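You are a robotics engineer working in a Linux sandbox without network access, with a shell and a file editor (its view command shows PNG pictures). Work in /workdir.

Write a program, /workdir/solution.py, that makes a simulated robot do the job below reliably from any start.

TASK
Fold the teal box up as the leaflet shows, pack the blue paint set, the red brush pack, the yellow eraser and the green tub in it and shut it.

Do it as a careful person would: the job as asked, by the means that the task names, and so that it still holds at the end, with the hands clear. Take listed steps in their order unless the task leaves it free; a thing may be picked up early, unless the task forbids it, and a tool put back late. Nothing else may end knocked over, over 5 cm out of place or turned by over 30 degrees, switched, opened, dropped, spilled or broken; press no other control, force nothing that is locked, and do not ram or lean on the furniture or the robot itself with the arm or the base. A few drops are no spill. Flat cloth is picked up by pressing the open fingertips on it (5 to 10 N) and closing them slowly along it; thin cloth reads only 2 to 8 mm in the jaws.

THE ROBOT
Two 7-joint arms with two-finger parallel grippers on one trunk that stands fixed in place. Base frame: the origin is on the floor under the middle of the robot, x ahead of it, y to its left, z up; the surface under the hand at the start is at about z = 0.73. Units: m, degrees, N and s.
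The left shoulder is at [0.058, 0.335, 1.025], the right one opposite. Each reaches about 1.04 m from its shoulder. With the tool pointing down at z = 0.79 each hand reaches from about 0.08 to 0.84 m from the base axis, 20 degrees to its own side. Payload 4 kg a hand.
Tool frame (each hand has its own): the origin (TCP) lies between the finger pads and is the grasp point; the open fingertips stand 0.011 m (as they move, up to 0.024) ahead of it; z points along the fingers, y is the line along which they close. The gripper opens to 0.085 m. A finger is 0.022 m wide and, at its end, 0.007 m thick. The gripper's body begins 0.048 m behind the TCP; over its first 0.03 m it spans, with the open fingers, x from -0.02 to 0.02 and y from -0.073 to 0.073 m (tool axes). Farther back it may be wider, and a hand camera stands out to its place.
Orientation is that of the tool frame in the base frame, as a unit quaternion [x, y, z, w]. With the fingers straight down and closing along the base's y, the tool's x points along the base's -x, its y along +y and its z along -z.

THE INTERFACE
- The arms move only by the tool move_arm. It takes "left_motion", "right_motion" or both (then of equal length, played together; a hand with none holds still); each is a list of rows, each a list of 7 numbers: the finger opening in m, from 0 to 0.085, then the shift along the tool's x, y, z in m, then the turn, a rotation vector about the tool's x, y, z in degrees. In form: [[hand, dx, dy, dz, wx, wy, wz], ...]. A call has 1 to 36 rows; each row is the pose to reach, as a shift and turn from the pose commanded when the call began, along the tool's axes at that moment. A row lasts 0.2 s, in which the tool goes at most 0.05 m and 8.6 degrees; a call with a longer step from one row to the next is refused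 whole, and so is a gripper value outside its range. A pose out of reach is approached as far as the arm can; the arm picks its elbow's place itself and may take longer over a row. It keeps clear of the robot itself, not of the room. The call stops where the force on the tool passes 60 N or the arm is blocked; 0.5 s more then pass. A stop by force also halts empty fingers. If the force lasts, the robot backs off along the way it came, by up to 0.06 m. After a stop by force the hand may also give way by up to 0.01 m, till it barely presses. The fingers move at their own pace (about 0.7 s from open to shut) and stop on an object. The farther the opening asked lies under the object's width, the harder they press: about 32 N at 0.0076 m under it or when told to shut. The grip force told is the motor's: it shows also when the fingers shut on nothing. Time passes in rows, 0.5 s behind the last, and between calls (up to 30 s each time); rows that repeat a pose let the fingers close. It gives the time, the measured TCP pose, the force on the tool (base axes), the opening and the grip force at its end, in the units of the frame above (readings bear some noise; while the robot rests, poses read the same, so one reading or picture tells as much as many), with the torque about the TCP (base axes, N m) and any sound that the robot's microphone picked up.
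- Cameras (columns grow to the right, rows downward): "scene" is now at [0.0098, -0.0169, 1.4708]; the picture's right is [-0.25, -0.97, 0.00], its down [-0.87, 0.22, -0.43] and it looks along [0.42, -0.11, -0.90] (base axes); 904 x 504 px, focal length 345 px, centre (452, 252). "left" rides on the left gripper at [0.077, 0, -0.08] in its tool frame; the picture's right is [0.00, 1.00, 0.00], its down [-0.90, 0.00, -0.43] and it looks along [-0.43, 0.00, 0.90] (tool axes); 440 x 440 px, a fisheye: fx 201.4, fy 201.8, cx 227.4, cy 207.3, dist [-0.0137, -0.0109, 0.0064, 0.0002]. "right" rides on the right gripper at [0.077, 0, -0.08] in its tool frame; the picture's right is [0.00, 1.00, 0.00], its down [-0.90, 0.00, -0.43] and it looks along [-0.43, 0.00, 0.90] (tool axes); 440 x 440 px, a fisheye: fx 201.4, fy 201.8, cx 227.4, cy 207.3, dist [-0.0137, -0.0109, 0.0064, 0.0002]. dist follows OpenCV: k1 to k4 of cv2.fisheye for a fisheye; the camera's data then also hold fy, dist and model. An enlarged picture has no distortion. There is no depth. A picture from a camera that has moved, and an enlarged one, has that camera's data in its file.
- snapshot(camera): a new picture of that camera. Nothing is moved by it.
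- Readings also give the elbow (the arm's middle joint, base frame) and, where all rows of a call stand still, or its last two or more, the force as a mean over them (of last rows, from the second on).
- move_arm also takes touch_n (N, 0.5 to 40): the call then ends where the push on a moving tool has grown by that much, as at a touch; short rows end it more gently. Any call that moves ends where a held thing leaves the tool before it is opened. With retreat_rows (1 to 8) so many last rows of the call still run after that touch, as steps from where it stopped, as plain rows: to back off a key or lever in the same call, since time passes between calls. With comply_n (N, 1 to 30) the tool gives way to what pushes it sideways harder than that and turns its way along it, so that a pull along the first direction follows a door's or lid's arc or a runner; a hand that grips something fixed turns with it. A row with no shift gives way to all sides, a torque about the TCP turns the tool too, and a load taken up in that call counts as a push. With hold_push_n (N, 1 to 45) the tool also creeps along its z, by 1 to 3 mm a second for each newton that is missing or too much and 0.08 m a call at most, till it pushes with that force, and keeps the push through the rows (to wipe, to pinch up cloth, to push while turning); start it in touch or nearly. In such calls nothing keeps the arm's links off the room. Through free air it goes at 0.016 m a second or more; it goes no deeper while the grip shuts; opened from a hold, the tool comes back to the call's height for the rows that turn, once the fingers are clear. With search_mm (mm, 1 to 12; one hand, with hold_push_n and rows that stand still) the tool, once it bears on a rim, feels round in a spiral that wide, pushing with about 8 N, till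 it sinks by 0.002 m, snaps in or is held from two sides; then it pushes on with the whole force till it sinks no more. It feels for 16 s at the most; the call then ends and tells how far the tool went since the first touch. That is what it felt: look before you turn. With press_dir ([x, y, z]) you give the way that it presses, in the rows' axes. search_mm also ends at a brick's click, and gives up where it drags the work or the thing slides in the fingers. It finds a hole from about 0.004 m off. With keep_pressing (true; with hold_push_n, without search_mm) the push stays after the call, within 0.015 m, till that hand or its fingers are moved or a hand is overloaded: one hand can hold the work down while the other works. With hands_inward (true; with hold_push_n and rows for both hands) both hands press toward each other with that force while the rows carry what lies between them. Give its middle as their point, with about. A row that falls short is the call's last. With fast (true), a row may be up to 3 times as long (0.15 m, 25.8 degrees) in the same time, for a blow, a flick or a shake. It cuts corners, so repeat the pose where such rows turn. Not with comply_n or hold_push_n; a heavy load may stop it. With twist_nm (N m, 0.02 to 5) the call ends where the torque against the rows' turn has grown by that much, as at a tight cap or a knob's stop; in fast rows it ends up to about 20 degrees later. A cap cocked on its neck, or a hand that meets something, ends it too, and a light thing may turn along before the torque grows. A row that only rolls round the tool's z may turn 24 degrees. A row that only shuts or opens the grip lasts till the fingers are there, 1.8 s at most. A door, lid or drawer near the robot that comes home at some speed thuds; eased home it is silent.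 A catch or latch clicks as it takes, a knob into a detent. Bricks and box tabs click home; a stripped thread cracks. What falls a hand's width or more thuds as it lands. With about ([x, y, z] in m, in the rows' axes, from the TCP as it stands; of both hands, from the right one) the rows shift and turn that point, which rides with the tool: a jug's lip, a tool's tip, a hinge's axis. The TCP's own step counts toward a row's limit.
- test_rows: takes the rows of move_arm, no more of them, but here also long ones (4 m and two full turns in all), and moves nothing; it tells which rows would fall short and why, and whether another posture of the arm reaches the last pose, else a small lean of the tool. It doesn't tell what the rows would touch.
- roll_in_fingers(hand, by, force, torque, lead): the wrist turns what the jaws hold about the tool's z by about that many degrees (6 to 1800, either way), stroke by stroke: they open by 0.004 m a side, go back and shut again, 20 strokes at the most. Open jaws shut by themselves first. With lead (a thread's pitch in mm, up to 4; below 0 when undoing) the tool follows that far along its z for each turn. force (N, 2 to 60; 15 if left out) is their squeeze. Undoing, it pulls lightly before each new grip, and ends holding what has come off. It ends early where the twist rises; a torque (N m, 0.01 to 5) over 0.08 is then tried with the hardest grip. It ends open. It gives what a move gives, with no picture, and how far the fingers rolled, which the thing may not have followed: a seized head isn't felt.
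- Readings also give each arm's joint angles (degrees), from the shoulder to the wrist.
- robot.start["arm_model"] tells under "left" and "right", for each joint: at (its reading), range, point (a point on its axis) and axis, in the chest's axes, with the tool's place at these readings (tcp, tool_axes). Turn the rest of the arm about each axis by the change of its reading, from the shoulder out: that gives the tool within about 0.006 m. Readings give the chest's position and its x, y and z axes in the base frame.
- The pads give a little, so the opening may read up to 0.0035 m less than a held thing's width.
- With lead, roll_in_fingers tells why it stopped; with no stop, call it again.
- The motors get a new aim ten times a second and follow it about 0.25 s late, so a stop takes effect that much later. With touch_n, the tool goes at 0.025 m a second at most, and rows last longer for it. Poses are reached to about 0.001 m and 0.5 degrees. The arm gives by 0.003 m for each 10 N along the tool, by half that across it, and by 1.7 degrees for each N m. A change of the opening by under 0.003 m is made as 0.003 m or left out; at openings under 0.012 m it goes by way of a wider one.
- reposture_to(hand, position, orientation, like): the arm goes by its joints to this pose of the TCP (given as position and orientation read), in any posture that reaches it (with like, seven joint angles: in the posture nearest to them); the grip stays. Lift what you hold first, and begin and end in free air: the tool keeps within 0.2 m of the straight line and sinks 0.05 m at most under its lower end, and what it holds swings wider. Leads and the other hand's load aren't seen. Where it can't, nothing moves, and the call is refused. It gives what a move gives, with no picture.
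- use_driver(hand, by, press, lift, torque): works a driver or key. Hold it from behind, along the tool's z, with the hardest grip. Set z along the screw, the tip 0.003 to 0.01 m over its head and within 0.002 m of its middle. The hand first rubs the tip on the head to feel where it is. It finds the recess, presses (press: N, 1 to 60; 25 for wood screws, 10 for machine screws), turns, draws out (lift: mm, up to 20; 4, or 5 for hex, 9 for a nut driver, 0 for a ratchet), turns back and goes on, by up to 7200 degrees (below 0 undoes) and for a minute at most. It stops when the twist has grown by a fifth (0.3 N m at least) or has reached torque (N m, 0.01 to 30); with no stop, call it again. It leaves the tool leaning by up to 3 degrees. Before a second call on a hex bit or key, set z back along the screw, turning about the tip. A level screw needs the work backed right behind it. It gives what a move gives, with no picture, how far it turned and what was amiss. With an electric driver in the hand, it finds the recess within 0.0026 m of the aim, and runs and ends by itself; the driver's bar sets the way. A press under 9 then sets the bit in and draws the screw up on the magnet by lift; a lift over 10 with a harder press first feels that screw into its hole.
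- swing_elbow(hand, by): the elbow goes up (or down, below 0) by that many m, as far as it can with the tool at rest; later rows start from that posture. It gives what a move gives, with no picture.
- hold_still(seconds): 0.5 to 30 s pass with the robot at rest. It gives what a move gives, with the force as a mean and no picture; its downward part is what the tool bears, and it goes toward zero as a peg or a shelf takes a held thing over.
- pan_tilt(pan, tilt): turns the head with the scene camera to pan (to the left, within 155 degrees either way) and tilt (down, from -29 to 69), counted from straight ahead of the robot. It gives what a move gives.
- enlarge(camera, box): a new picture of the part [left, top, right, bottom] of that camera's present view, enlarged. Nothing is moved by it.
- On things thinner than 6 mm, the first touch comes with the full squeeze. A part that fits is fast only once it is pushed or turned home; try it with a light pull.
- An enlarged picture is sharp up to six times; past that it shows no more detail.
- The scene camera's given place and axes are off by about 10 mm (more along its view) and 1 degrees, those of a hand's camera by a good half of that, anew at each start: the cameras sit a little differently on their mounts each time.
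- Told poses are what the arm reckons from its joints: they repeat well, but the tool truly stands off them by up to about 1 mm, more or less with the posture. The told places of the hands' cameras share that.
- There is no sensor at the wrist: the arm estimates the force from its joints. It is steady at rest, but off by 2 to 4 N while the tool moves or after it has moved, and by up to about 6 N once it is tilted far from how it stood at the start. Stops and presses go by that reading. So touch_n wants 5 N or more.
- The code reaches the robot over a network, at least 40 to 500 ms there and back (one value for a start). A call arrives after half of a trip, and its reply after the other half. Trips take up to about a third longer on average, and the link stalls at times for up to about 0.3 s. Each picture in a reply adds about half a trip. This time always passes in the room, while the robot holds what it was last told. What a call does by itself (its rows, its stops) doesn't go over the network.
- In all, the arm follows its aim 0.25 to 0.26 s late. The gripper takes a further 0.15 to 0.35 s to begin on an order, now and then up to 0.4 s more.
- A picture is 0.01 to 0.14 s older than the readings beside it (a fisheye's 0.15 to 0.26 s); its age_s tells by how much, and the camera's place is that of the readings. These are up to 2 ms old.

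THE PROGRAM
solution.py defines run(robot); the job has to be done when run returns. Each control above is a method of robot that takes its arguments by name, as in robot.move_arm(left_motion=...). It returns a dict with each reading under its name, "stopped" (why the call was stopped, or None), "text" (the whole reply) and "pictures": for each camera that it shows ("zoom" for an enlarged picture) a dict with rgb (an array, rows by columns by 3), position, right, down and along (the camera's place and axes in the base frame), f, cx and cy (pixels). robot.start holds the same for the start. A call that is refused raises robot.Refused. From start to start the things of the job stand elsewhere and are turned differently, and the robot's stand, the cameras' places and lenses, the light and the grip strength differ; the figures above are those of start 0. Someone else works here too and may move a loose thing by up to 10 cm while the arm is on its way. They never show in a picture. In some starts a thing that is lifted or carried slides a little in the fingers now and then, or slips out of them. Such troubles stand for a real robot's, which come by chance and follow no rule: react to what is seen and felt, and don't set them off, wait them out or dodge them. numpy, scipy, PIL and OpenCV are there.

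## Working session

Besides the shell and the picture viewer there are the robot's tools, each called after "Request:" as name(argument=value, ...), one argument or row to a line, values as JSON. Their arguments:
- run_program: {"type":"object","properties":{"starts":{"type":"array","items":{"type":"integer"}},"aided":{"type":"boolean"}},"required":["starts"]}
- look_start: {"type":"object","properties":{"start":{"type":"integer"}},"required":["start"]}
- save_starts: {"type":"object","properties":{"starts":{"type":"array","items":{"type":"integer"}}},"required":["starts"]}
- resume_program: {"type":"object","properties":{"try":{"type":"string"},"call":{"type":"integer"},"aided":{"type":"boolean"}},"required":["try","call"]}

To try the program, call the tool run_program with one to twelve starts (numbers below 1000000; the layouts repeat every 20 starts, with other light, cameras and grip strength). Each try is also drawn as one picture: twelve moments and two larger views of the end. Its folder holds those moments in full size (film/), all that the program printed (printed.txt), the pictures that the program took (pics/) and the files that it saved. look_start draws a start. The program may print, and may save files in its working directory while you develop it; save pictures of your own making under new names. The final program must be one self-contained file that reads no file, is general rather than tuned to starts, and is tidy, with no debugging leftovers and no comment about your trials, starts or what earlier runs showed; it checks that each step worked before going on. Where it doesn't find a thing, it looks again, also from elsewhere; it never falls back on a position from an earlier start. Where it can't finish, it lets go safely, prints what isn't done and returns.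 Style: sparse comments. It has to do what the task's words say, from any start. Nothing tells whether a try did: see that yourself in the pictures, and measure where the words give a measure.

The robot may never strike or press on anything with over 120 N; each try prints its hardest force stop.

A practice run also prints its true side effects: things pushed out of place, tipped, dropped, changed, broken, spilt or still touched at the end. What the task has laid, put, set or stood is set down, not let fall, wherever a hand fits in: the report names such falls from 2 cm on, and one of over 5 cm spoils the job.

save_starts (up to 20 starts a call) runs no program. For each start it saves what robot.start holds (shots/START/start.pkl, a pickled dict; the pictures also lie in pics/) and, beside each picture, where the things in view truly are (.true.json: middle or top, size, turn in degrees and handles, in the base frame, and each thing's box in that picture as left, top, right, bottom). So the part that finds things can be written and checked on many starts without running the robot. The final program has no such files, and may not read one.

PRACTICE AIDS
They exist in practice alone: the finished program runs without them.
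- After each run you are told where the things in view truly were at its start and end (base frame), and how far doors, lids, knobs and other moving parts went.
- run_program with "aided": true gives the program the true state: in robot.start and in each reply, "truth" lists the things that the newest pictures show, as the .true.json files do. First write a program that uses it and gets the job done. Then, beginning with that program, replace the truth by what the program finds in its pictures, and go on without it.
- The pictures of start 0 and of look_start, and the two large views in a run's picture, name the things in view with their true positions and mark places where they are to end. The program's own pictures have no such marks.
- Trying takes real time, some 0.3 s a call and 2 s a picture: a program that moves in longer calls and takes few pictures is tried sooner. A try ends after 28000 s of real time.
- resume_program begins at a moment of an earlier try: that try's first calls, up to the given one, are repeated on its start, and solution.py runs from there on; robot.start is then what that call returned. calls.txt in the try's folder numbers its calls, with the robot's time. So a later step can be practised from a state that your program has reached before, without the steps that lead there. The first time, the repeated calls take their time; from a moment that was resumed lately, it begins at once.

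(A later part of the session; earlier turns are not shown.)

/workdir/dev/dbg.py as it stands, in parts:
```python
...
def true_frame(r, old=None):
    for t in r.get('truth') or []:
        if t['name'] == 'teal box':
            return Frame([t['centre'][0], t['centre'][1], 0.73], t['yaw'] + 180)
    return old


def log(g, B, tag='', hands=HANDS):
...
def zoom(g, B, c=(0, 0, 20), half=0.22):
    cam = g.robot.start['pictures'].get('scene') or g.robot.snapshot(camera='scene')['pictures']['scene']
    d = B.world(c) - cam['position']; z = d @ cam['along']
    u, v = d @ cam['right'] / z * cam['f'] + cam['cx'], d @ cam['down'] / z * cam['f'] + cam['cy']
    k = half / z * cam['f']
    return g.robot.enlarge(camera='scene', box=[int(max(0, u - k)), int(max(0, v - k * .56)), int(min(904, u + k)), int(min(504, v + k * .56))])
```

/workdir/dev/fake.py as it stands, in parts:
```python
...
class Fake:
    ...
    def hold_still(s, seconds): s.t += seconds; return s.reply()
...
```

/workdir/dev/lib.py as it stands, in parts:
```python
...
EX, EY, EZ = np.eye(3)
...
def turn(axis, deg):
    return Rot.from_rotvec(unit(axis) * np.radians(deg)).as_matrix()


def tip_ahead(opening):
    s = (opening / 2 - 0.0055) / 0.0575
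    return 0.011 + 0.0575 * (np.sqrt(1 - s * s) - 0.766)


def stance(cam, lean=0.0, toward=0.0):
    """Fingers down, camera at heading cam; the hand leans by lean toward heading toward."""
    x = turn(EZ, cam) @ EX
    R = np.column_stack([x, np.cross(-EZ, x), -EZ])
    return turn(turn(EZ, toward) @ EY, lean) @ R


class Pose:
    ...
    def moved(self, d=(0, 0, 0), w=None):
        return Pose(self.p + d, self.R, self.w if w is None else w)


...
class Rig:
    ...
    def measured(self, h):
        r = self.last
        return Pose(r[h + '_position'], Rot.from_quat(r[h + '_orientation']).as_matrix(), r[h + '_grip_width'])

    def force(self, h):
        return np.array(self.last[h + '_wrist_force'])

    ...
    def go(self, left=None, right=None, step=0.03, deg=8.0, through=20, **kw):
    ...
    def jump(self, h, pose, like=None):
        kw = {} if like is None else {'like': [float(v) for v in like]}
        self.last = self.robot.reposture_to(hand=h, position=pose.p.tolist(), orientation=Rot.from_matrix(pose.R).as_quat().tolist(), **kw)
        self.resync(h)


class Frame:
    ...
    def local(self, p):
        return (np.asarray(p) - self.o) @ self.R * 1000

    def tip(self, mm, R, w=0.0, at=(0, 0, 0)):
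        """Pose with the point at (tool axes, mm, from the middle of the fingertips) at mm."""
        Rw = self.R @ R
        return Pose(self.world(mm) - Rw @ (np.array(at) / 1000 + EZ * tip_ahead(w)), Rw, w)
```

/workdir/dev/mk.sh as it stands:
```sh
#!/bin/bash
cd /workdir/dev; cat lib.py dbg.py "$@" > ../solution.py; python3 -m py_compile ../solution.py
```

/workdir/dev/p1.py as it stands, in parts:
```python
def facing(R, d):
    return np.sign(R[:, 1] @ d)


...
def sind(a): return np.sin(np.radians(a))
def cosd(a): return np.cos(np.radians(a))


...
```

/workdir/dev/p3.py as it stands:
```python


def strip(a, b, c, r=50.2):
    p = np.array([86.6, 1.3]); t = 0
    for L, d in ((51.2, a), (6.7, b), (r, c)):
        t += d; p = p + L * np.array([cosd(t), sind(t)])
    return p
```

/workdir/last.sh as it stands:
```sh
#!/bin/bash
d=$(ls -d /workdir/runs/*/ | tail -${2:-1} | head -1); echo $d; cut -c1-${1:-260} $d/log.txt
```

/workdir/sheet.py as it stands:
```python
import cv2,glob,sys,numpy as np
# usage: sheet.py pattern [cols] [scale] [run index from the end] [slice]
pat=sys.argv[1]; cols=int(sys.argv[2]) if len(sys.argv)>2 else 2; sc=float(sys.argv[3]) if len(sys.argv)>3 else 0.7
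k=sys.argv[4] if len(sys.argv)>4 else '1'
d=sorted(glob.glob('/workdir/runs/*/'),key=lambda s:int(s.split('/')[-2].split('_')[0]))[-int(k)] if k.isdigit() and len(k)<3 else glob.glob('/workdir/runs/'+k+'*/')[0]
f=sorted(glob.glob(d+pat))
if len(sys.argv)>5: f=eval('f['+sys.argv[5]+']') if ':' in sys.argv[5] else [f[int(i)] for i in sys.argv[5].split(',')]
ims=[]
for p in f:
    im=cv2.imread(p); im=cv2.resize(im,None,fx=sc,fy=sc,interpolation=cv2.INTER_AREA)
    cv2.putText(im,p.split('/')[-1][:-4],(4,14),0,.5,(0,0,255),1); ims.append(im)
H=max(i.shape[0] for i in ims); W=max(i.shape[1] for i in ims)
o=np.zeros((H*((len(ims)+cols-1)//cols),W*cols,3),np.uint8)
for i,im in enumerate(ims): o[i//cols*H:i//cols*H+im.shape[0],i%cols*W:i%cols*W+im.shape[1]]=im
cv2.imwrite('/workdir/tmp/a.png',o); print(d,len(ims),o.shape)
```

```bash
cd /workdir; ./last.sh 260; python3 sheet.py 'pics/*zoom.png' 2 0.7
```

```text
/workdir/runs/023_start19/
F54 S29    t285 | L [0.1,166.6,85.9] e[0.1,-0.3,-0.5] F[-0.9,1.7,0.5] w59.6 | box [0, 0, 1] y0 t0 Sn73 Sf73 EFn77 EFf79 F56 T18 I11
F72 S45    t287 | L [0.2,124.6,91.0] e[0.2,-0.4,0.0] F[-0.8,2.7,0.0] w59.6 | box [0, 0, 1] y0 t0 Sn73 Sf73 EFn86 EFf86 F79 T19 I11
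F78 S75    t289 | L [0.5,96.7,76.6] e[0.5,-0.6,0.8] F[2.3,1.4,1.5] w60.1 | box [0, 0, 1] y0 t0 Sn74 Sf74 EFn102 EFf102 F94 T27 I17
F78 S102   t291 | L [0.8,82.1,62.9] e[0.7,-2.7,4.3] F[2.3,-0.0,6.5] w62.7 | box [0, 0, 1] y0 t0 Sn76 Sf76 EFn108 EFf108 F94 T38 I25
F80 S120   t292 | L [0.5,80.8,50.2] e[0.4,-3.3,4.6] F[0.8,-1.7,7.4] w65.6 | box [0, 0, 1] y0 t0 Sn77 Sf78 EFn102 EFf102 F89 T44 I29
F84 S135   t293 | L [0.2,76.7,37.3] e[0.2,-2.9,3.2] F[0.2,-2.0,5.6] w56.1 | box [0, 0, 1] y0 t0 Sn78 Sf78 EFn96 EFf96 F85 T46 I29
F87 S150   t294 | L [0.4,73.7,31.9] e[0.4,-4.2,4.9] F[0.1,-4.0,7.4] w57.2 | box [0, 0, 1] y0 t0 Sn78 Sf78 EFn98 EFf98 F87 T42 I37
F89 S165   t295 | L [0.4,75.6,27.1] e[0.3,-4.2,4.9] F[1.1,-3.3,8.3] w58.7 | box [0, 0, 1] y0 t0 Sn78 Sf78 EFn95 EFf95 F85 T38 I47
F90 S180   t296 | L [0.5,80.5,24.9] e[0.4,-3.9,4.7] F[0.7,-3.3,7.5] w60.7 | box [0, 0, 1] y0 t0 Sn79 Sf79 EFn89 EFf89 F81 T36 I55
w8         t297 | L [0.4,79.7,23.7] e[0.3,-3.4,3.5] F[1.6,-1.6,6.8] w59.2 | box [0, 0, 1] y0 t0 Sn79 Sf79 EFn89 EFf89 F81 T36 I56
w0         t303 | L [0.4,80.4,22.4] e[0.3,-2.8,2.7] F[1.8,-1.4,5.7] w57.6 | box [0, 0, 1] y0 t0 Sn80 Sf80 EFn87 EFf87 F79 T38 I57
open       t305 | L [0.5,80.8,20.5] e[0.4,-2.4,3.4] F[1.2,-1.3,7.1] w60.1 | box [0, 0, 1] y0 t0 Sn80 Sf80 EFn88 EFf88 F80 T38 I59
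up         t307 | L [-0.2,199.5,119.7] e[-0.2,-0.4,-0.3] F[-0.0,-0.9,-0.3] w50.4 | box [0, 0, 1] y0 t0 Sn78 Sf78 EFf79 F54 T22 I32
/workdir/runs/023_start19/ 4 (706, 1266, 3)
```

View /workdir/tmp/a.png

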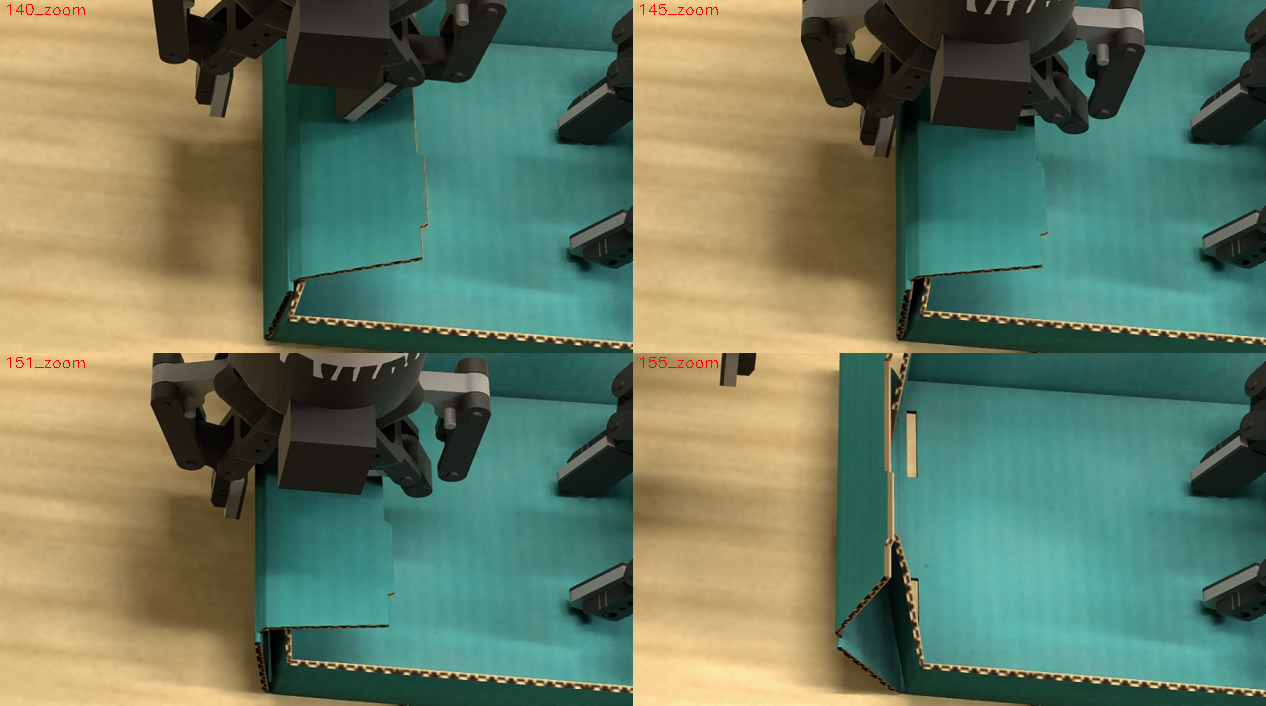

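```bash
cd /workdir
cat > dev/e6.py <<'E'


def run(robot):
    g = Rig(robot); B = true_frame(robot.start); h = 'left'; L_ = (h,)
    g.cmd['left'].w = 0.045
    R0 = stance(0); sg = facing(R0, EY)
    def Q(p, w, lean): return B.tip([0, p[0], p[1]], stance(0, lean, 90), w / 1000, [0, -sg * w / 2, 0])
    def on(F, S, lean, r=41):
        t = F + S; e = 180 - t
        return strip(F, S / 2, S / 2, r) + (1.3 + 6 * max(0, sind(e - lean))) * np.array([sind(t), -cosd(t)])
    g.go(left=[Q([160, 120], 60, 35), Q([150, 90], 60, 35)])
    for F, S, w, lean in ((54, 29, 60, 35), (70, 45, 60, 35), (75, 75, 60, 35), (78, 102, 60, 35), (82, 120, 52, 30), (85, 140, 38, 20), (88, 160, 25, 8), (90, 180, 12, 0)):
        g.go(left=Q(on(F, S, lean), w, lean), step=0.006, deg=3); log(g, B, 'F%d S%d' % (F, S), L_)
        if S in (102, 140): zoom(g, B, (0, 70, 20), half=0.14)
    for w in (8, 0):
        g.go(left=[B.tip([0, 83.3, 12], R0, w / 1000)] * 4); log(g, B, 'w%d' % w, L_)
    zoom(g, B, (0, 70, 20), half=0.14)
    g.go(left=[B.tip([0, 83.3, 12], R0, .05)] * 4); log(g, B, 'open', L_)
    g.go(left=[B.tip([0, 83.3, 100], R0, .05), B.tip([0, 200, 120], R0, .05)]); log(g, B, 'up', L_)
    zoom(g, B, (0, 70, 20), half=0.14)
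E
dev/mk.sh p1.py p2.py p3.py e6.py; python3 dev/fake.py | tail -1
```

```text
dry ok: 13 calls, 26 s
```

Request:
resume_program(
  try="022_start19",
  call=107,
  aided=true,
)

```text
start 19: the program ran to its end; ended at 313 s after 24 calls; force stops 0; side effects: starter box is still touched; picture: runs/024_start19/film.png
truly, at the start (base frame, m): teal box middle [0.52, -0.163, 0.731], turned -179.0 degrees; blue paint set middle [0.593, 0.257, 0.752], turned -56.0 degrees; teal box inside top [0.52, -0.165, 0.733], turned -179.0 degrees; red brush pack middle [0.665, 0.307, 0.751], turned -56.0 degrees; yellow eraser middle [0.489, 0.236, 0.751], turned -56.0 degrees; green tub middle [0.537, 0.167, 0.76], turned -56.0 degrees; teal box right side middle [0.412, -0.165, 0.731], turned to -0.0 degrees (shut 90.0, open 0.0); teal box right front ear middle [0.411, -0.053, 0.731], turned to -0.0 degrees (shut 90.0, open 0.0); starter goods board middle [0.583, 0.25, 0.736], turned -56.0 degrees; teal box front wall middle [0.518, -0.051, 0.731], turned to -0.0 degrees (shut 90.0, open 0.0); teal box wall top middle [0.517, -0.022, 0.731], turned to -0.0 degrees (shut 90.0, open 0.0); teal box inner wall middle [0.516, 0.006, 0.731], turned to -0.0 degrees (shut 90.0, open 0.0); teal box right back ear middle [0.415, -0.277, 0.731], turned to 0.0 degrees (shut 90.0, open 0.0); teal box back wall middle [0.522, -0.276, 0.731], turned to -0.0 degrees (shut 90.0, open 0.0); teal box left side middle [0.627, -0.161, 0.731], turned to -0.0 degrees (shut 90.0, open 0.0); teal box left front ear middle [0.625, -0.049, 0.731], turned to -0.0 degrees (shut 90.0, open 0.0)
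truly, at the end (base frame, m): teal box middle [0.443, -0.169, 0.731], turned -179.0 degrees; blue paint set middle [0.593, 0.257, 0.752], turned -56.0 degrees; teal box inside top [0.443, -0.171, 0.733], turned -179.0 degrees; red brush pack middle [0.665, 0.307, 0.751], turned -56.0 degrees; yellow eraser middle [0.489, 0.236, 0.751], turned -56.0 degrees; green tub middle [0.537, 0.167, 0.76], turned -56.0 degrees; teal box back wall middle [0.446, -0.281, 0.731], turned to -0.0 degrees (shut 90.0, open 0.0); teal box left back ear middle [0.532, -0.279, 0.756], turned to 0.0 degrees (shut 90.0, open 0.0); teal box right back ear middle [0.359, -0.283, 0.756], turned to 0.0 degrees (shut 90.0, open 0.0); teal box left side middle [0.53, -0.167, 0.757], turned to 78.3 degrees (shut 90.0, open 0.0); teal box right side middle [0.356, -0.171, 0.757], turned to 78.2 degrees (shut 90.0, open 0.0); teal box inner wall middle [0.44, -0.059, 0.803], turned to 38.7 degrees (shut 90.0, open 0.0); teal box wall top middle [0.44, -0.051, 0.776], turned to 18.1 degrees (shut 90.0, open 0.0); teal box front wall middle [0.441, -0.067, 0.752], turned to 54.1 degrees (shut 90.0, open 0.0); teal box lid middle [0.448, -0.388, 0.731], turned to 0.0 degrees (shut 90.0, open 0.0); teal box left front ear middle [0.499, -0.079, 0.762], turned to 79.3 degrees (shut 90.0, open 0.0)
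truly, parts that move: teal box right side turns from 90 (shut) to 0 (open) degrees: -0 at the start, -0 to 79.6 on the way, 78.2 at the end; teal box right front ear turns from 90 (shut) to 0 (open) degrees: -0 at the start, -0 to 110.4 on the way, 91.7 at the end; teal box front wall turns from 90 (shut) to 0 (open) degrees: -0 at the start, -0 to 94.9 on the way, 54.1 at the end; teal box wall top turns from 90 (shut) to 0 (open) degrees: -0 at the start, -0 to 36.4 on the way, 18.1 at the end; teal box inner wall turns from 90 (shut) to 0 (open) degrees: -0 at the start, -0 to 69.5 on the way, 38.7 at the end; teal box right back ear turns from 90 (shut) to 0 (open) degrees: 0 at the start, 0 to 0 on the way, 0 at the end; teal box back wall turns from 90 (shut) to 0 (open) degrees: -0 at the start, -0 to -0 on the way, -0 at the end; teal box left side turns from 90 (shut) to 0 (open) degrees: -0 at the start, -0 to 79.6 on the way, 78.3 at the end
```

```bash
cd /workdir; ./last.sh 260; python3 sheet.py 'pics/*zoom.png' 2 0.7
```

```text
/workdir/runs/024_start19/
F54 S29    t286 | L [-0.0,154.9,70.9] e[-0.0,-0.3,-0.7] F[0.8,0.2,-0.2] w59.6 | box [0, 0, 1] y0 t0 Sn74 Sf73 EFn76 EFf79 F54 T18 I11
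F70 S45    t288 | L [-0.1,114.8,77.5] e[-0.1,-0.1,-0.3] F[-0.8,2.7,0.1] w59.6 | box [0, 0, 1] y0 t0 Sn73 Sf73 EFn85 EFf85 F76 T20 I12
F75 S75    t289 | L [0.4,86.8,61.6] e[0.4,-0.2,0.1] F[1.4,2.0,2.9] w60.5 | box [0, 0, 1] y0 t0 Sn73 Sf74 EFn100 EFf100 F92 T27 I17
F78 S102   t291 | L [0.9,76.8,47.3] e[0.8,0.2,6.1] F[0.0,6.5,12.9] w62.0 | box [0, 0, 1] y0 t0 Sn76 Sf76 EFn110 EFf110 F95 T36 I31
F82 S120   t292 | L [1.0,66.6,47.8] e[0.9,-5.9,17.1] F[-4.2,2.1,28.7] w59.2 | box [0, 0, 1] y0 t0 Sn77 Sf77 EFn110 EFf110 F95 T27 I50
F85 S140   t295 | L [0.9,72.5,27.2] e[0.9,-1.7,3.1] F[-0.9,-0.4,6.2] w59.6 | box [0, 0, 1] y0 t0 Sn78 Sf78 EFn85 EFf85 F73 T30 I65
F88 S160   t300 | L [1.0,77.3,21.1] e[0.9,-0.9,1.4] F[0.8,1.5,5.4] w60.1 | box [0, 0, 1] y0 t0 Sn78 Sf78 EFn86 EFf86 F74 T31 I65
F90 S180   t301 | L [1.2,83.0,21.4] e[1.2,-1.5,2.5] F[0.2,1.1,7.4] w67.1 | box [0, 0, 1] y0 t0 Sn78 Sf78 EFn91 EFf91 F78 T29 I68
w8         t303 | L [1.1,82.5,20.7] e[1.0,-0.7,1.6] F[0.3,1.6,7.2] w66.4 | box [0, 0, 1] y0 t0 Sn79 Sf79 EFn91 EFf91 F78 T29 I68
w0         t309 | L [0.9,82.8,19.8] e[0.8,-0.4,1.3] F[0.5,1.8,6.6] w65.1 | box [0, 0, 1] y0 t0 Sn79 Sf79 EFn90 EFf90 F77 T30 I69
open       t310 | L [1.0,82.5,18.5] e[0.9,-0.7,2.3] F[0.4,2.0,8.5] w68.4 | box [0, 0, 1] y0 t0 Sn80 Sf80 EFn92 EFf92 F78 T30 I70
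up         t312 | L [-0.6,201.6,118.0] e[-0.6,1.5,-2.0] F[0.7,-2.0,-1.3] w50.4 | box [0, -1, 1] y0 t0 Sn78 Sf78 EFf79 F54 T18 I39
/workdir/runs/024_start19/ 4 (706, 1266, 3)
```

View /workdir/tmp/a.png

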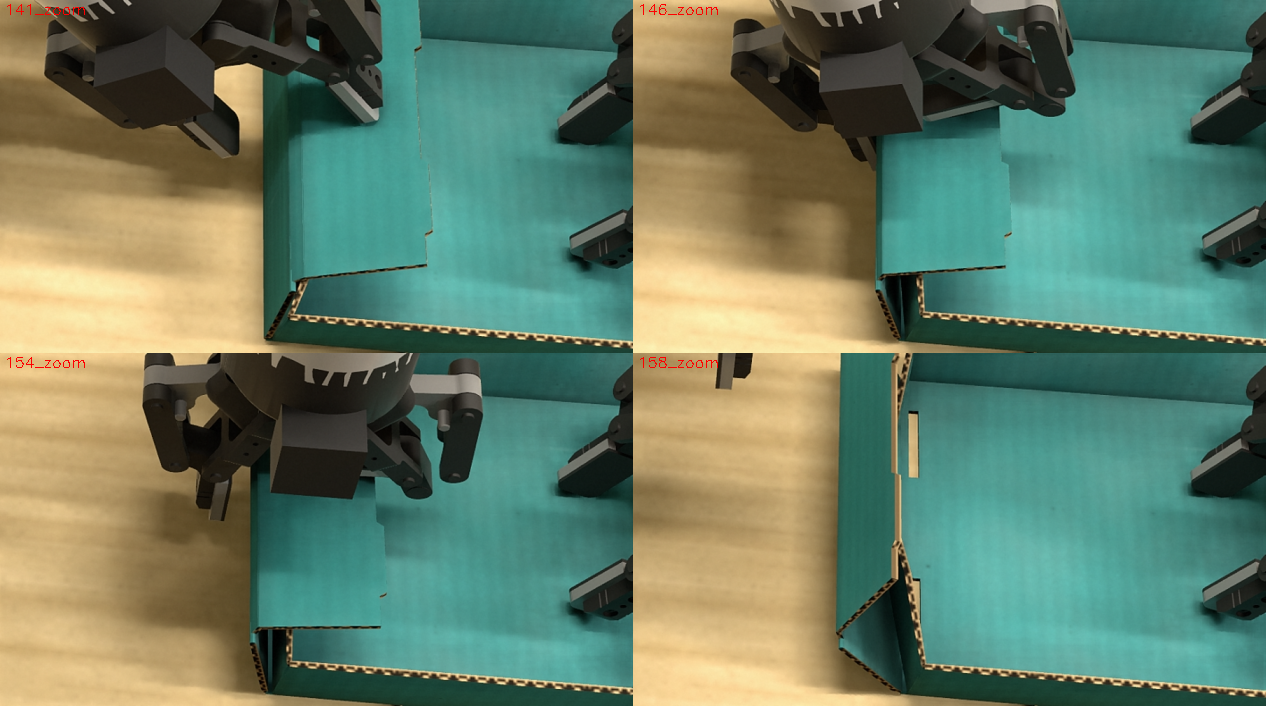

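```bash
cd /workdir
cat > dev/p1.py <<'E'


def facing(R, d):
    return np.sign(R[:, 1] @ d)


def ang(g, name):
    return ([t['now'] for t in g.last['truth'] if t['name'] == 'teal box ' + name] or [None])[0]


def sind(a): return np.sin(np.radians(a))
def cosd(a): return np.cos(np.radians(a))


LIKE = [0, 40, 0, 90, 0, 60, -100]
CAM = {'left': 90, 'right': -90}
OTHER = {'left': 'right', 'right': 'left'}


def bear(g, h, pose, force):
    """Presses down at pose (which just touches); returns the depth in mm that gives about that force."""
    g.go(**{h: pose.moved(EZ * 0.007)})
    f0 = g.force(h)[2]
    g.go(**{h: pose.moved(EZ * -0.008)}, step=0.005)
    give = (g.measured(h).p[2] - g.cmd[h].p[2]) * 1000
    depth = 8 + np.clip((force / max(g.force(h)[2] - f0, 4) - 1) * max(give, 4), -3, 9)
    g.go(**{h: pose.moved(EZ * -depth / 1000)}, step=0.005)
    return depth


def peel(g, B, h, hinge, out, L, cam, top=16, d=11, force=20, l0=-3, over=13, ease=0, more=0):
    R0 = stance(cam); axis = np.cross(out, EZ); sg = facing(R0, -out)
    def P(d, z, lean, w):
        return B.tip(hinge - out * d + EZ * z, turn(axis, lean) @ R0, w / 1000, [0, sg * w / 2, 0])
    w0, w1 = L + d + 5, L + d - over
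    if g.cmd[h].p[2] > 0.79: g.go(**{h: P(d, 80, l0, w0)})
    depth = bear(g, h, P(d, 2.6, l0, w0), force)
    dd = d - over / 2
    g.go(**{h: [P(dd, 2.6 - depth, l0, w1)] * 3})
    ok = g.go(**{h: [P(dd, 2.6 - depth * (1 - ease * t), l0 + (top - l0) * t, w1 - more * t) for t in np.linspace(0, 1, int(top / 4) + 2)[1:]]}, through=0); log(g, B, 'rock%.0f' % depth, (h,))
    g.go(**{h: [P(d, 8, top, min(85, w0 + 8))] * 2})
    return ok


def arc(g, B, h, hinge, out, L, cam, a0, bite=5, z0=2):
    R0 = stance(cam); sg = facing(R0, out); w = 0.085
    def Q(d, z, lean=-8): return B.tip(hinge + out * d + EZ * z, turn(np.cross(out, EZ), lean) @ R0, w, [0, sg * w * 500, 0])
    g.go(**{h: [Q(L + 7, 35), Q(L + 5, z0)]})
    path = [Q((L - bite) * cosd(a) - 2, z0 + (L - 3) * (sind(a) - sind(a0))) for a in np.linspace(a0, 65, 6)]
    g.go(**{h: path[:1] * 2 + path[1:] + [Q(0, L - 17, 0)]}, step=0.005); log(g, B, 'arc', (h,))
    return Q


def overbend(g, B, h, hinge, out, Q, r, top):
    def P(a): return Q(r * cosd(a), 1.3 + r * sind(a), 0)
    g.go(**{h: [P(a) for a in np.linspace(90, top + 6, 5)]}, step=0.012)
    aim = top + 6
    for _ in range(3):
        m = g.measured(h); sg = facing(m.R, B.R @ out)
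        p = B.local(m.p + m.R @ [0, sg * m.w / 2, tip_ahead(m.w)]) - hinge
        a = np.degrees(np.arctan2(p[2] - 1.3, p @ out)) - 1.5
        log(g, B, 'ob%.0f/%.0f' % (a, aim), (h,))
        if a > top - 1.5: break
        aim = min(aim + (top - a) * 2.2, 185)
        g.go(**{h: P(aim)}, step=0.005)
    g.last = g.robot.hold_still(seconds=8); log(g, B, 'held', ())
    g.go(**{h: [P(a) for a in np.linspace(aim, 90, 4)] + [Q(25, r, 0)]}, step=0.03); log(g, B, 'rest', ())


def drag(g, B, h, T):
    R = stance(0)
    g.go(**{h: B.tip([0, -40, 60], R, .08)})
    d = bear(g, h, B.tip([0, -40, 2.6], R, .08), 10)
    g.go(**{h: T.tip([0, -40, 2.6 - d], R, .08)}, step=0.012, deg=4); log(g, T, 'drag', (h,))
    g.go(**{h: T.tip([0, -40, 70], R, .08)})


def hold(g, B, h, x, y, w=0.055, lean=20, force=18):
    R = stance(CAM[h], lean, CAM[h])
    g.go(**{h: B.tip([x, y, 80], R, w)})
    bear(g, h, B.tip([x, y, 2.6 + 11 * sind(lean)], R, w), force)


def away(g, B, h, y=150):
    c = g.cmd[h]
    g.go(**{h: [c.moved((0, 0, 0.84 - min(c.p[2], 0.84))), B.tip([0, np.sign(CAM[h]) * y, 100], stance(CAM[h]), c.w)]})


def ear(g, B, h, sx, sy, top=140, wait=7, z=14, r=36):
    R = stance(CAM[h]); c = np.array([sx * 81.5, sy * 83.3, z])
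    def Q(a, t=0, up=0):
        u = np.array([-sx * sind(a), sy * cosd(a), 0]); n = np.array([sx * cosd(a), sy * sind(a), 0])
        half = 1.3 + abs(n @ R[:, 0]) * 11 + abs(n @ R[:, 1]) * 10
        return B.tip(c + u * r + n * (half + t) + EZ * up, R, 0)
    g.go(**{h: [Q(-25, 14, 70), Q(-25, 14)]})
    g.go(**{h: [Q(a) for a in np.linspace(-20, top, 11)]}, step=0.015)
    g.last = g.robot.hold_still(seconds=wait); log(g, B, 'ear', ())
    g.go(**{h: [Q(a) for a in np.linspace(top, 65, 5)] + [Q(65, 0, 70)]}, step=0.02); log(g, B, 'rest', ())


def strip(a, b, c, r=50.2):
    p = np.array([86.6, 1.3]); t = 0
    for L, d in ((51.2, a), (6.7, b), (r, c)):
        t += d; p = p + L * np.array([cosd(t), sind(t)])
    return p


def sides(g):
    for s, h in ((-1, 'left'), (1, 'right')):
        sy = np.sign(CAM[h]); name = 'left side' if s > 0 else 'right side'
        out = s * EX; hinge = np.array([s * 81.5, sy * 35, 0])
        for k in range(5):
            a = ang(g, name)
            if a > 9: break
            peel(g, true_frame(g.last), h, hinge, out, 51.2, CAM[h], **(dict(top=29, d=28, force=17, ease=.3, more=4) if a > 2 else {}))
        B = true_frame(g.last); log(g, B, 'rest', ())
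        g.go(**{h: B.tip([s * 100, sy * 35, 60], stance(CAM[h]), .085)})
        hold(g, B, OTHER[h], -s * 18, -sy * 55, 0.05)
        Q = arc(g, B, h, hinge, out, 51.2, CAM[h], ang(g, name))
        assert ang(g, name) > 60
        overbend(g, B, h, hinge, out, Q, 40, 145)
        away(g, B, h)
        away(g, B, OTHER[h])


def ears(g):
    for h in ('right', 'left'):
        B = true_frame(g.last); sy = np.sign(CAM[h])
        g.go(**{h: g.cmd[h].moved(w=0)})
        hold(g, B, OTHER[h], 0, -sy * 35, 0.05, force=12)
        ear(g, B, h, -1, sy); ear(g, B, h, 1, sy)
        away(g, B, h)
        if h == 'right': away(g, B, 'left')


def front_up(g):
    h = 'left'; B = true_frame(g.last)
    g.go(left=B.tip([0, 150, 100], stance(0), 0.07))
    hinge = np.array([0, 137.8, 0])
    for k in range(5):
        a = ang(g, 'inner wall')
        if a > 5: break
        peel(g, true_frame(g.last), h, hinge, EY, 56.9, 0, **(dict(top=32, d=20, force=16, ease=.25, more=4) if k else dict(top=30, force=18, ease=.25)))
    B = true_frame(g.last); log(g, B, 'rest', ())
    a0 = np.array([ang(g, k) for k in ('front wall', 'wall top', 'inner wall')])
    R0 = stance(0); sg = facing(R0, EY)
    def Q(p, lean=-8, w=0.07): return B.tip([0, p[0], p[1]], turn(np.cross(EY, EZ), lean) @ R0, w, [0, sg * w * 500, 0])
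    e0 = strip(*a0); low = min(e0[1] - 2, 12)
    g.go(left=[Q(e0 + [8, 15]), Q(e0 + [6, -low])])
    path = [Q(strip(*(a0 + np.array([1.6, 1.2, 1.1]) * u)) - [5 * max(0, 1 - u / 20), low], w=0.07 if u < 20 else 0.04) for u in np.linspace(0, 38, 11)]
    g.go(left=path[:1] * 2 + path[1:], step=0.007); log(g, B, 'arc', (h,))
    g.last = g.robot.hold_still(seconds=4)
    g.go(left=[Q([110, 100], w=.04), Q([170, 105], w=.04), Q([190, 130], w=.04)]); log(g, B, 'rest', ())


def roll_over(g):
    B = true_frame(g.last); L_ = ('left',)
    R0 = stance(0); sg = facing(R0, EY)
    def Q(p, w, lean): return B.tip([0, p[0], p[1]], stance(0, lean, 90), w / 1000, [0, -sg * w / 2, 0])
    def on(F, S, lean, r=43):
        t = F + S; e = 180 - t
        return strip(F, S / 2, S / 2, r) + (1.3 + 6 * max(0, sind(e - lean))) * np.array([sind(t), -cosd(t)])
    g.go(left=[Q([165, 120], 60, 35), Q([160, 90], 60, 35)])
    for F, S, w, lean in ((60, 29, 60, 35), (88, 40, 60, 35), (90, 70, 60, 35), (90, 95, 60, 35), (90, 120, 50, 33), (90, 140, 36, 22), (90, 160, 24, 10), (90, 180, 12, 0)):
        g.go(left=Q(on(F, S, lean), w, lean), step=0.006, deg=3); log(g, B, 'F%d S%d' % (F, S), L_)
        if S in (95, 140): zoom(g, B, (0, 70, 20), half=0.14)
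    for w in (8, 0):
        g.go(left=[B.tip([0, 83.3, 12], R0, w / 1000)] * 4); log(g, B, 'w%d' % w, L_)
    zoom(g, B, (0, 70, 20), half=0.14)
    g.go(left=[B.tip([0, 83.3, 12], R0, .05)] * 4); log(g, B, 'open', L_)
    g.go(left=[B.tip([0, 83.3, 100], R0, .05), B.tip([0, 200, 120], R0, .05)]); log(g, B, 'up', L_)
    zoom(g, B, (0, 70, 20), half=0.14)
E
cat > dev/e7.py <<'E'


def run(robot):
    g = Rig(robot); B = true_frame(robot.start)
    g.go(left=g.cmd['left'].moved((-0.1, 0.1, 0), w=0.04), right=g.cmd['right'].moved((-0.1, -0.1, 0)))
    T = Frame([0.42, -0.17 if B.yaw % 360 < 10 else -0.2, 0.73], 0)
    drag(g, B, 'right', T); zoom(g, T, half=0.2)
    B = true_frame(g.last); away(g, B, 'right')
    g.jump('left', B.tip([0, 150, 200], stance(90), .06), LIKE)
    sides(g); ears(g); front_up(g); roll_over(g)
E
dev/mk.sh p1.py e7.py; python3 dev/fake.py
```

```text
call 1 reach right 0.003 q[-37.0, 9.0, -64.0, 108.0, 9.0, 68.0, 173.0] run:355>drag:248
call 2 reach right 0.490 q[-22.0, 103.0, -109.0, 118.0, 93.0, 112.0, 173.0] run:355>drag:249>bear:198
call 3 reach right 0.491 q[-23.0, 101.0, -105.0, 118.0, 93.0, 108.0, 173.0] run:355>drag:249>bear:200
call 4 reach right 0.493 q[-25.0, 97.0, -97.0, 118.0, 92.0, 100.0, 173.0] run:355>drag:249>bear:203
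call 5 reach right 0.493 q[-25.0, 96.0, -97.0, 118.0, 92.0, 99.0, 173.0] run:355>drag:250
call 6 reach right 0.489 q[-22.0, 102.0, -109.0, 118.0, 92.0, 112.0, 173.0] run:355>drag:251
call 7 reach right 0.534 q[-5.0, 100.0, -130.0, 91.0, 78.0, 115.0, 173.0] run:356>away:262
call 10 reach right 0.079 q[-34.0, 102.0, -127.0, 117.0, 82.0, 115.0, 173.0] run:358>sides:294>hold:256
call 11 reach right 0.094 q[-31.0, 112.0, -131.0, 118.0, 89.0, 115.0, 173.0] run:358>sides:294>hold:257>bear:198
call 12 reach right 0.116 q[-38.0, 113.0, -118.0, 119.0, 93.0, 105.0, 173.0] run:358>sides:294>hold:257>bear:200
call 13 reach right 0.123 q[-42.0, 109.0, -108.0, 119.0, 93.0, 95.0, 173.0] run:358>sides:294>hold:257>bear:203
call 20 reach right 0.102 q[-32.0, 115.0, -130.0, 118.0, 92.0, 115.0, 173.0] run:358>sides:299>away:262
call 21 reach right 0.083 q[-30.0, 95.0, -118.0, 112.0, 84.0, 115.0, 173.0] run:358>sides:293
call 26 reach right 0.136 q[-18.0, 99.0, -113.0, 89.0, 92.0, 115.0, 173.0] run:358>sides:295>arc:224
call 27 reach right 0.130 q[-20.0, 101.0, -108.0, 93.0, 92.0, 110.0, 173.0] run:358>sides:295>arc:226
call 28 reach right 0.052 q[-20.0, 100.0, -112.0, 110.0, 92.0, 114.0, 173.0] run:358>sides:297>overbend:232
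call 30 reach right 0.020 q[-21.0, 103.0, -111.0, 117.0, 93.0, 114.0, 173.0] run:358>sides:297>overbend:243
call 31 reach right 0.074 q[-20.0, 97.0, -115.0, 104.0, 91.0, 115.0, 173.0] run:358>sides:298>away:262
call 33 reach right 0.079 q[-36.0, 95.0, -120.0, 118.0, 79.0, 115.0, 173.0] run:358>ears:305
call 38 reach right 0.011 q[-35.0, 93.0, -120.0, 127.0, 74.0, 115.0, 173.0] run:358>ears:307>ear:271
call 43 reach right 0.155 q[-32.0, 94.0, -103.0, 100.0, 92.0, 103.0, 173.0] run:358>ears:307>ear:272
call 45 reach right 0.076 q[-26.0, 99.0, -108.0, 111.0, 92.0, 110.0, 173.0] run:358>ears:307>ear:274
call 46 reach right 0.095 q[-32.0, 94.0, -119.0, 110.0, 83.0, 115.0, 173.0] run:358>ears:308>away:262
call 49 reach right 0.062 q[-32.0, 101.0, -127.0, 118.0, 81.0, 115.0, 173.0] run:358>ears:306>hold:256
call 50 reach right 0.064 q[-29.0, 113.0, -131.0, 121.0, 89.0, 115.0, 173.0] run:358>ears:306>hold:257>bear:198
call 51 reach right 0.088 q[-36.0, 113.0, -117.0, 122.0, 93.0, 104.0, 173.0] run:358>ears:306>hold:257>bear:200
call 52 reach right 0.094 q[-40.0, 107.0, -106.0, 122.0, 93.0, 93.0, 173.0] run:358>ears:306>hold:257>bear:203
call 63 hands 4 mm run:358>front_up:325
call 64 hands 3 mm run:358>front_up:327
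dry ok: 80 calls, 203 s
```

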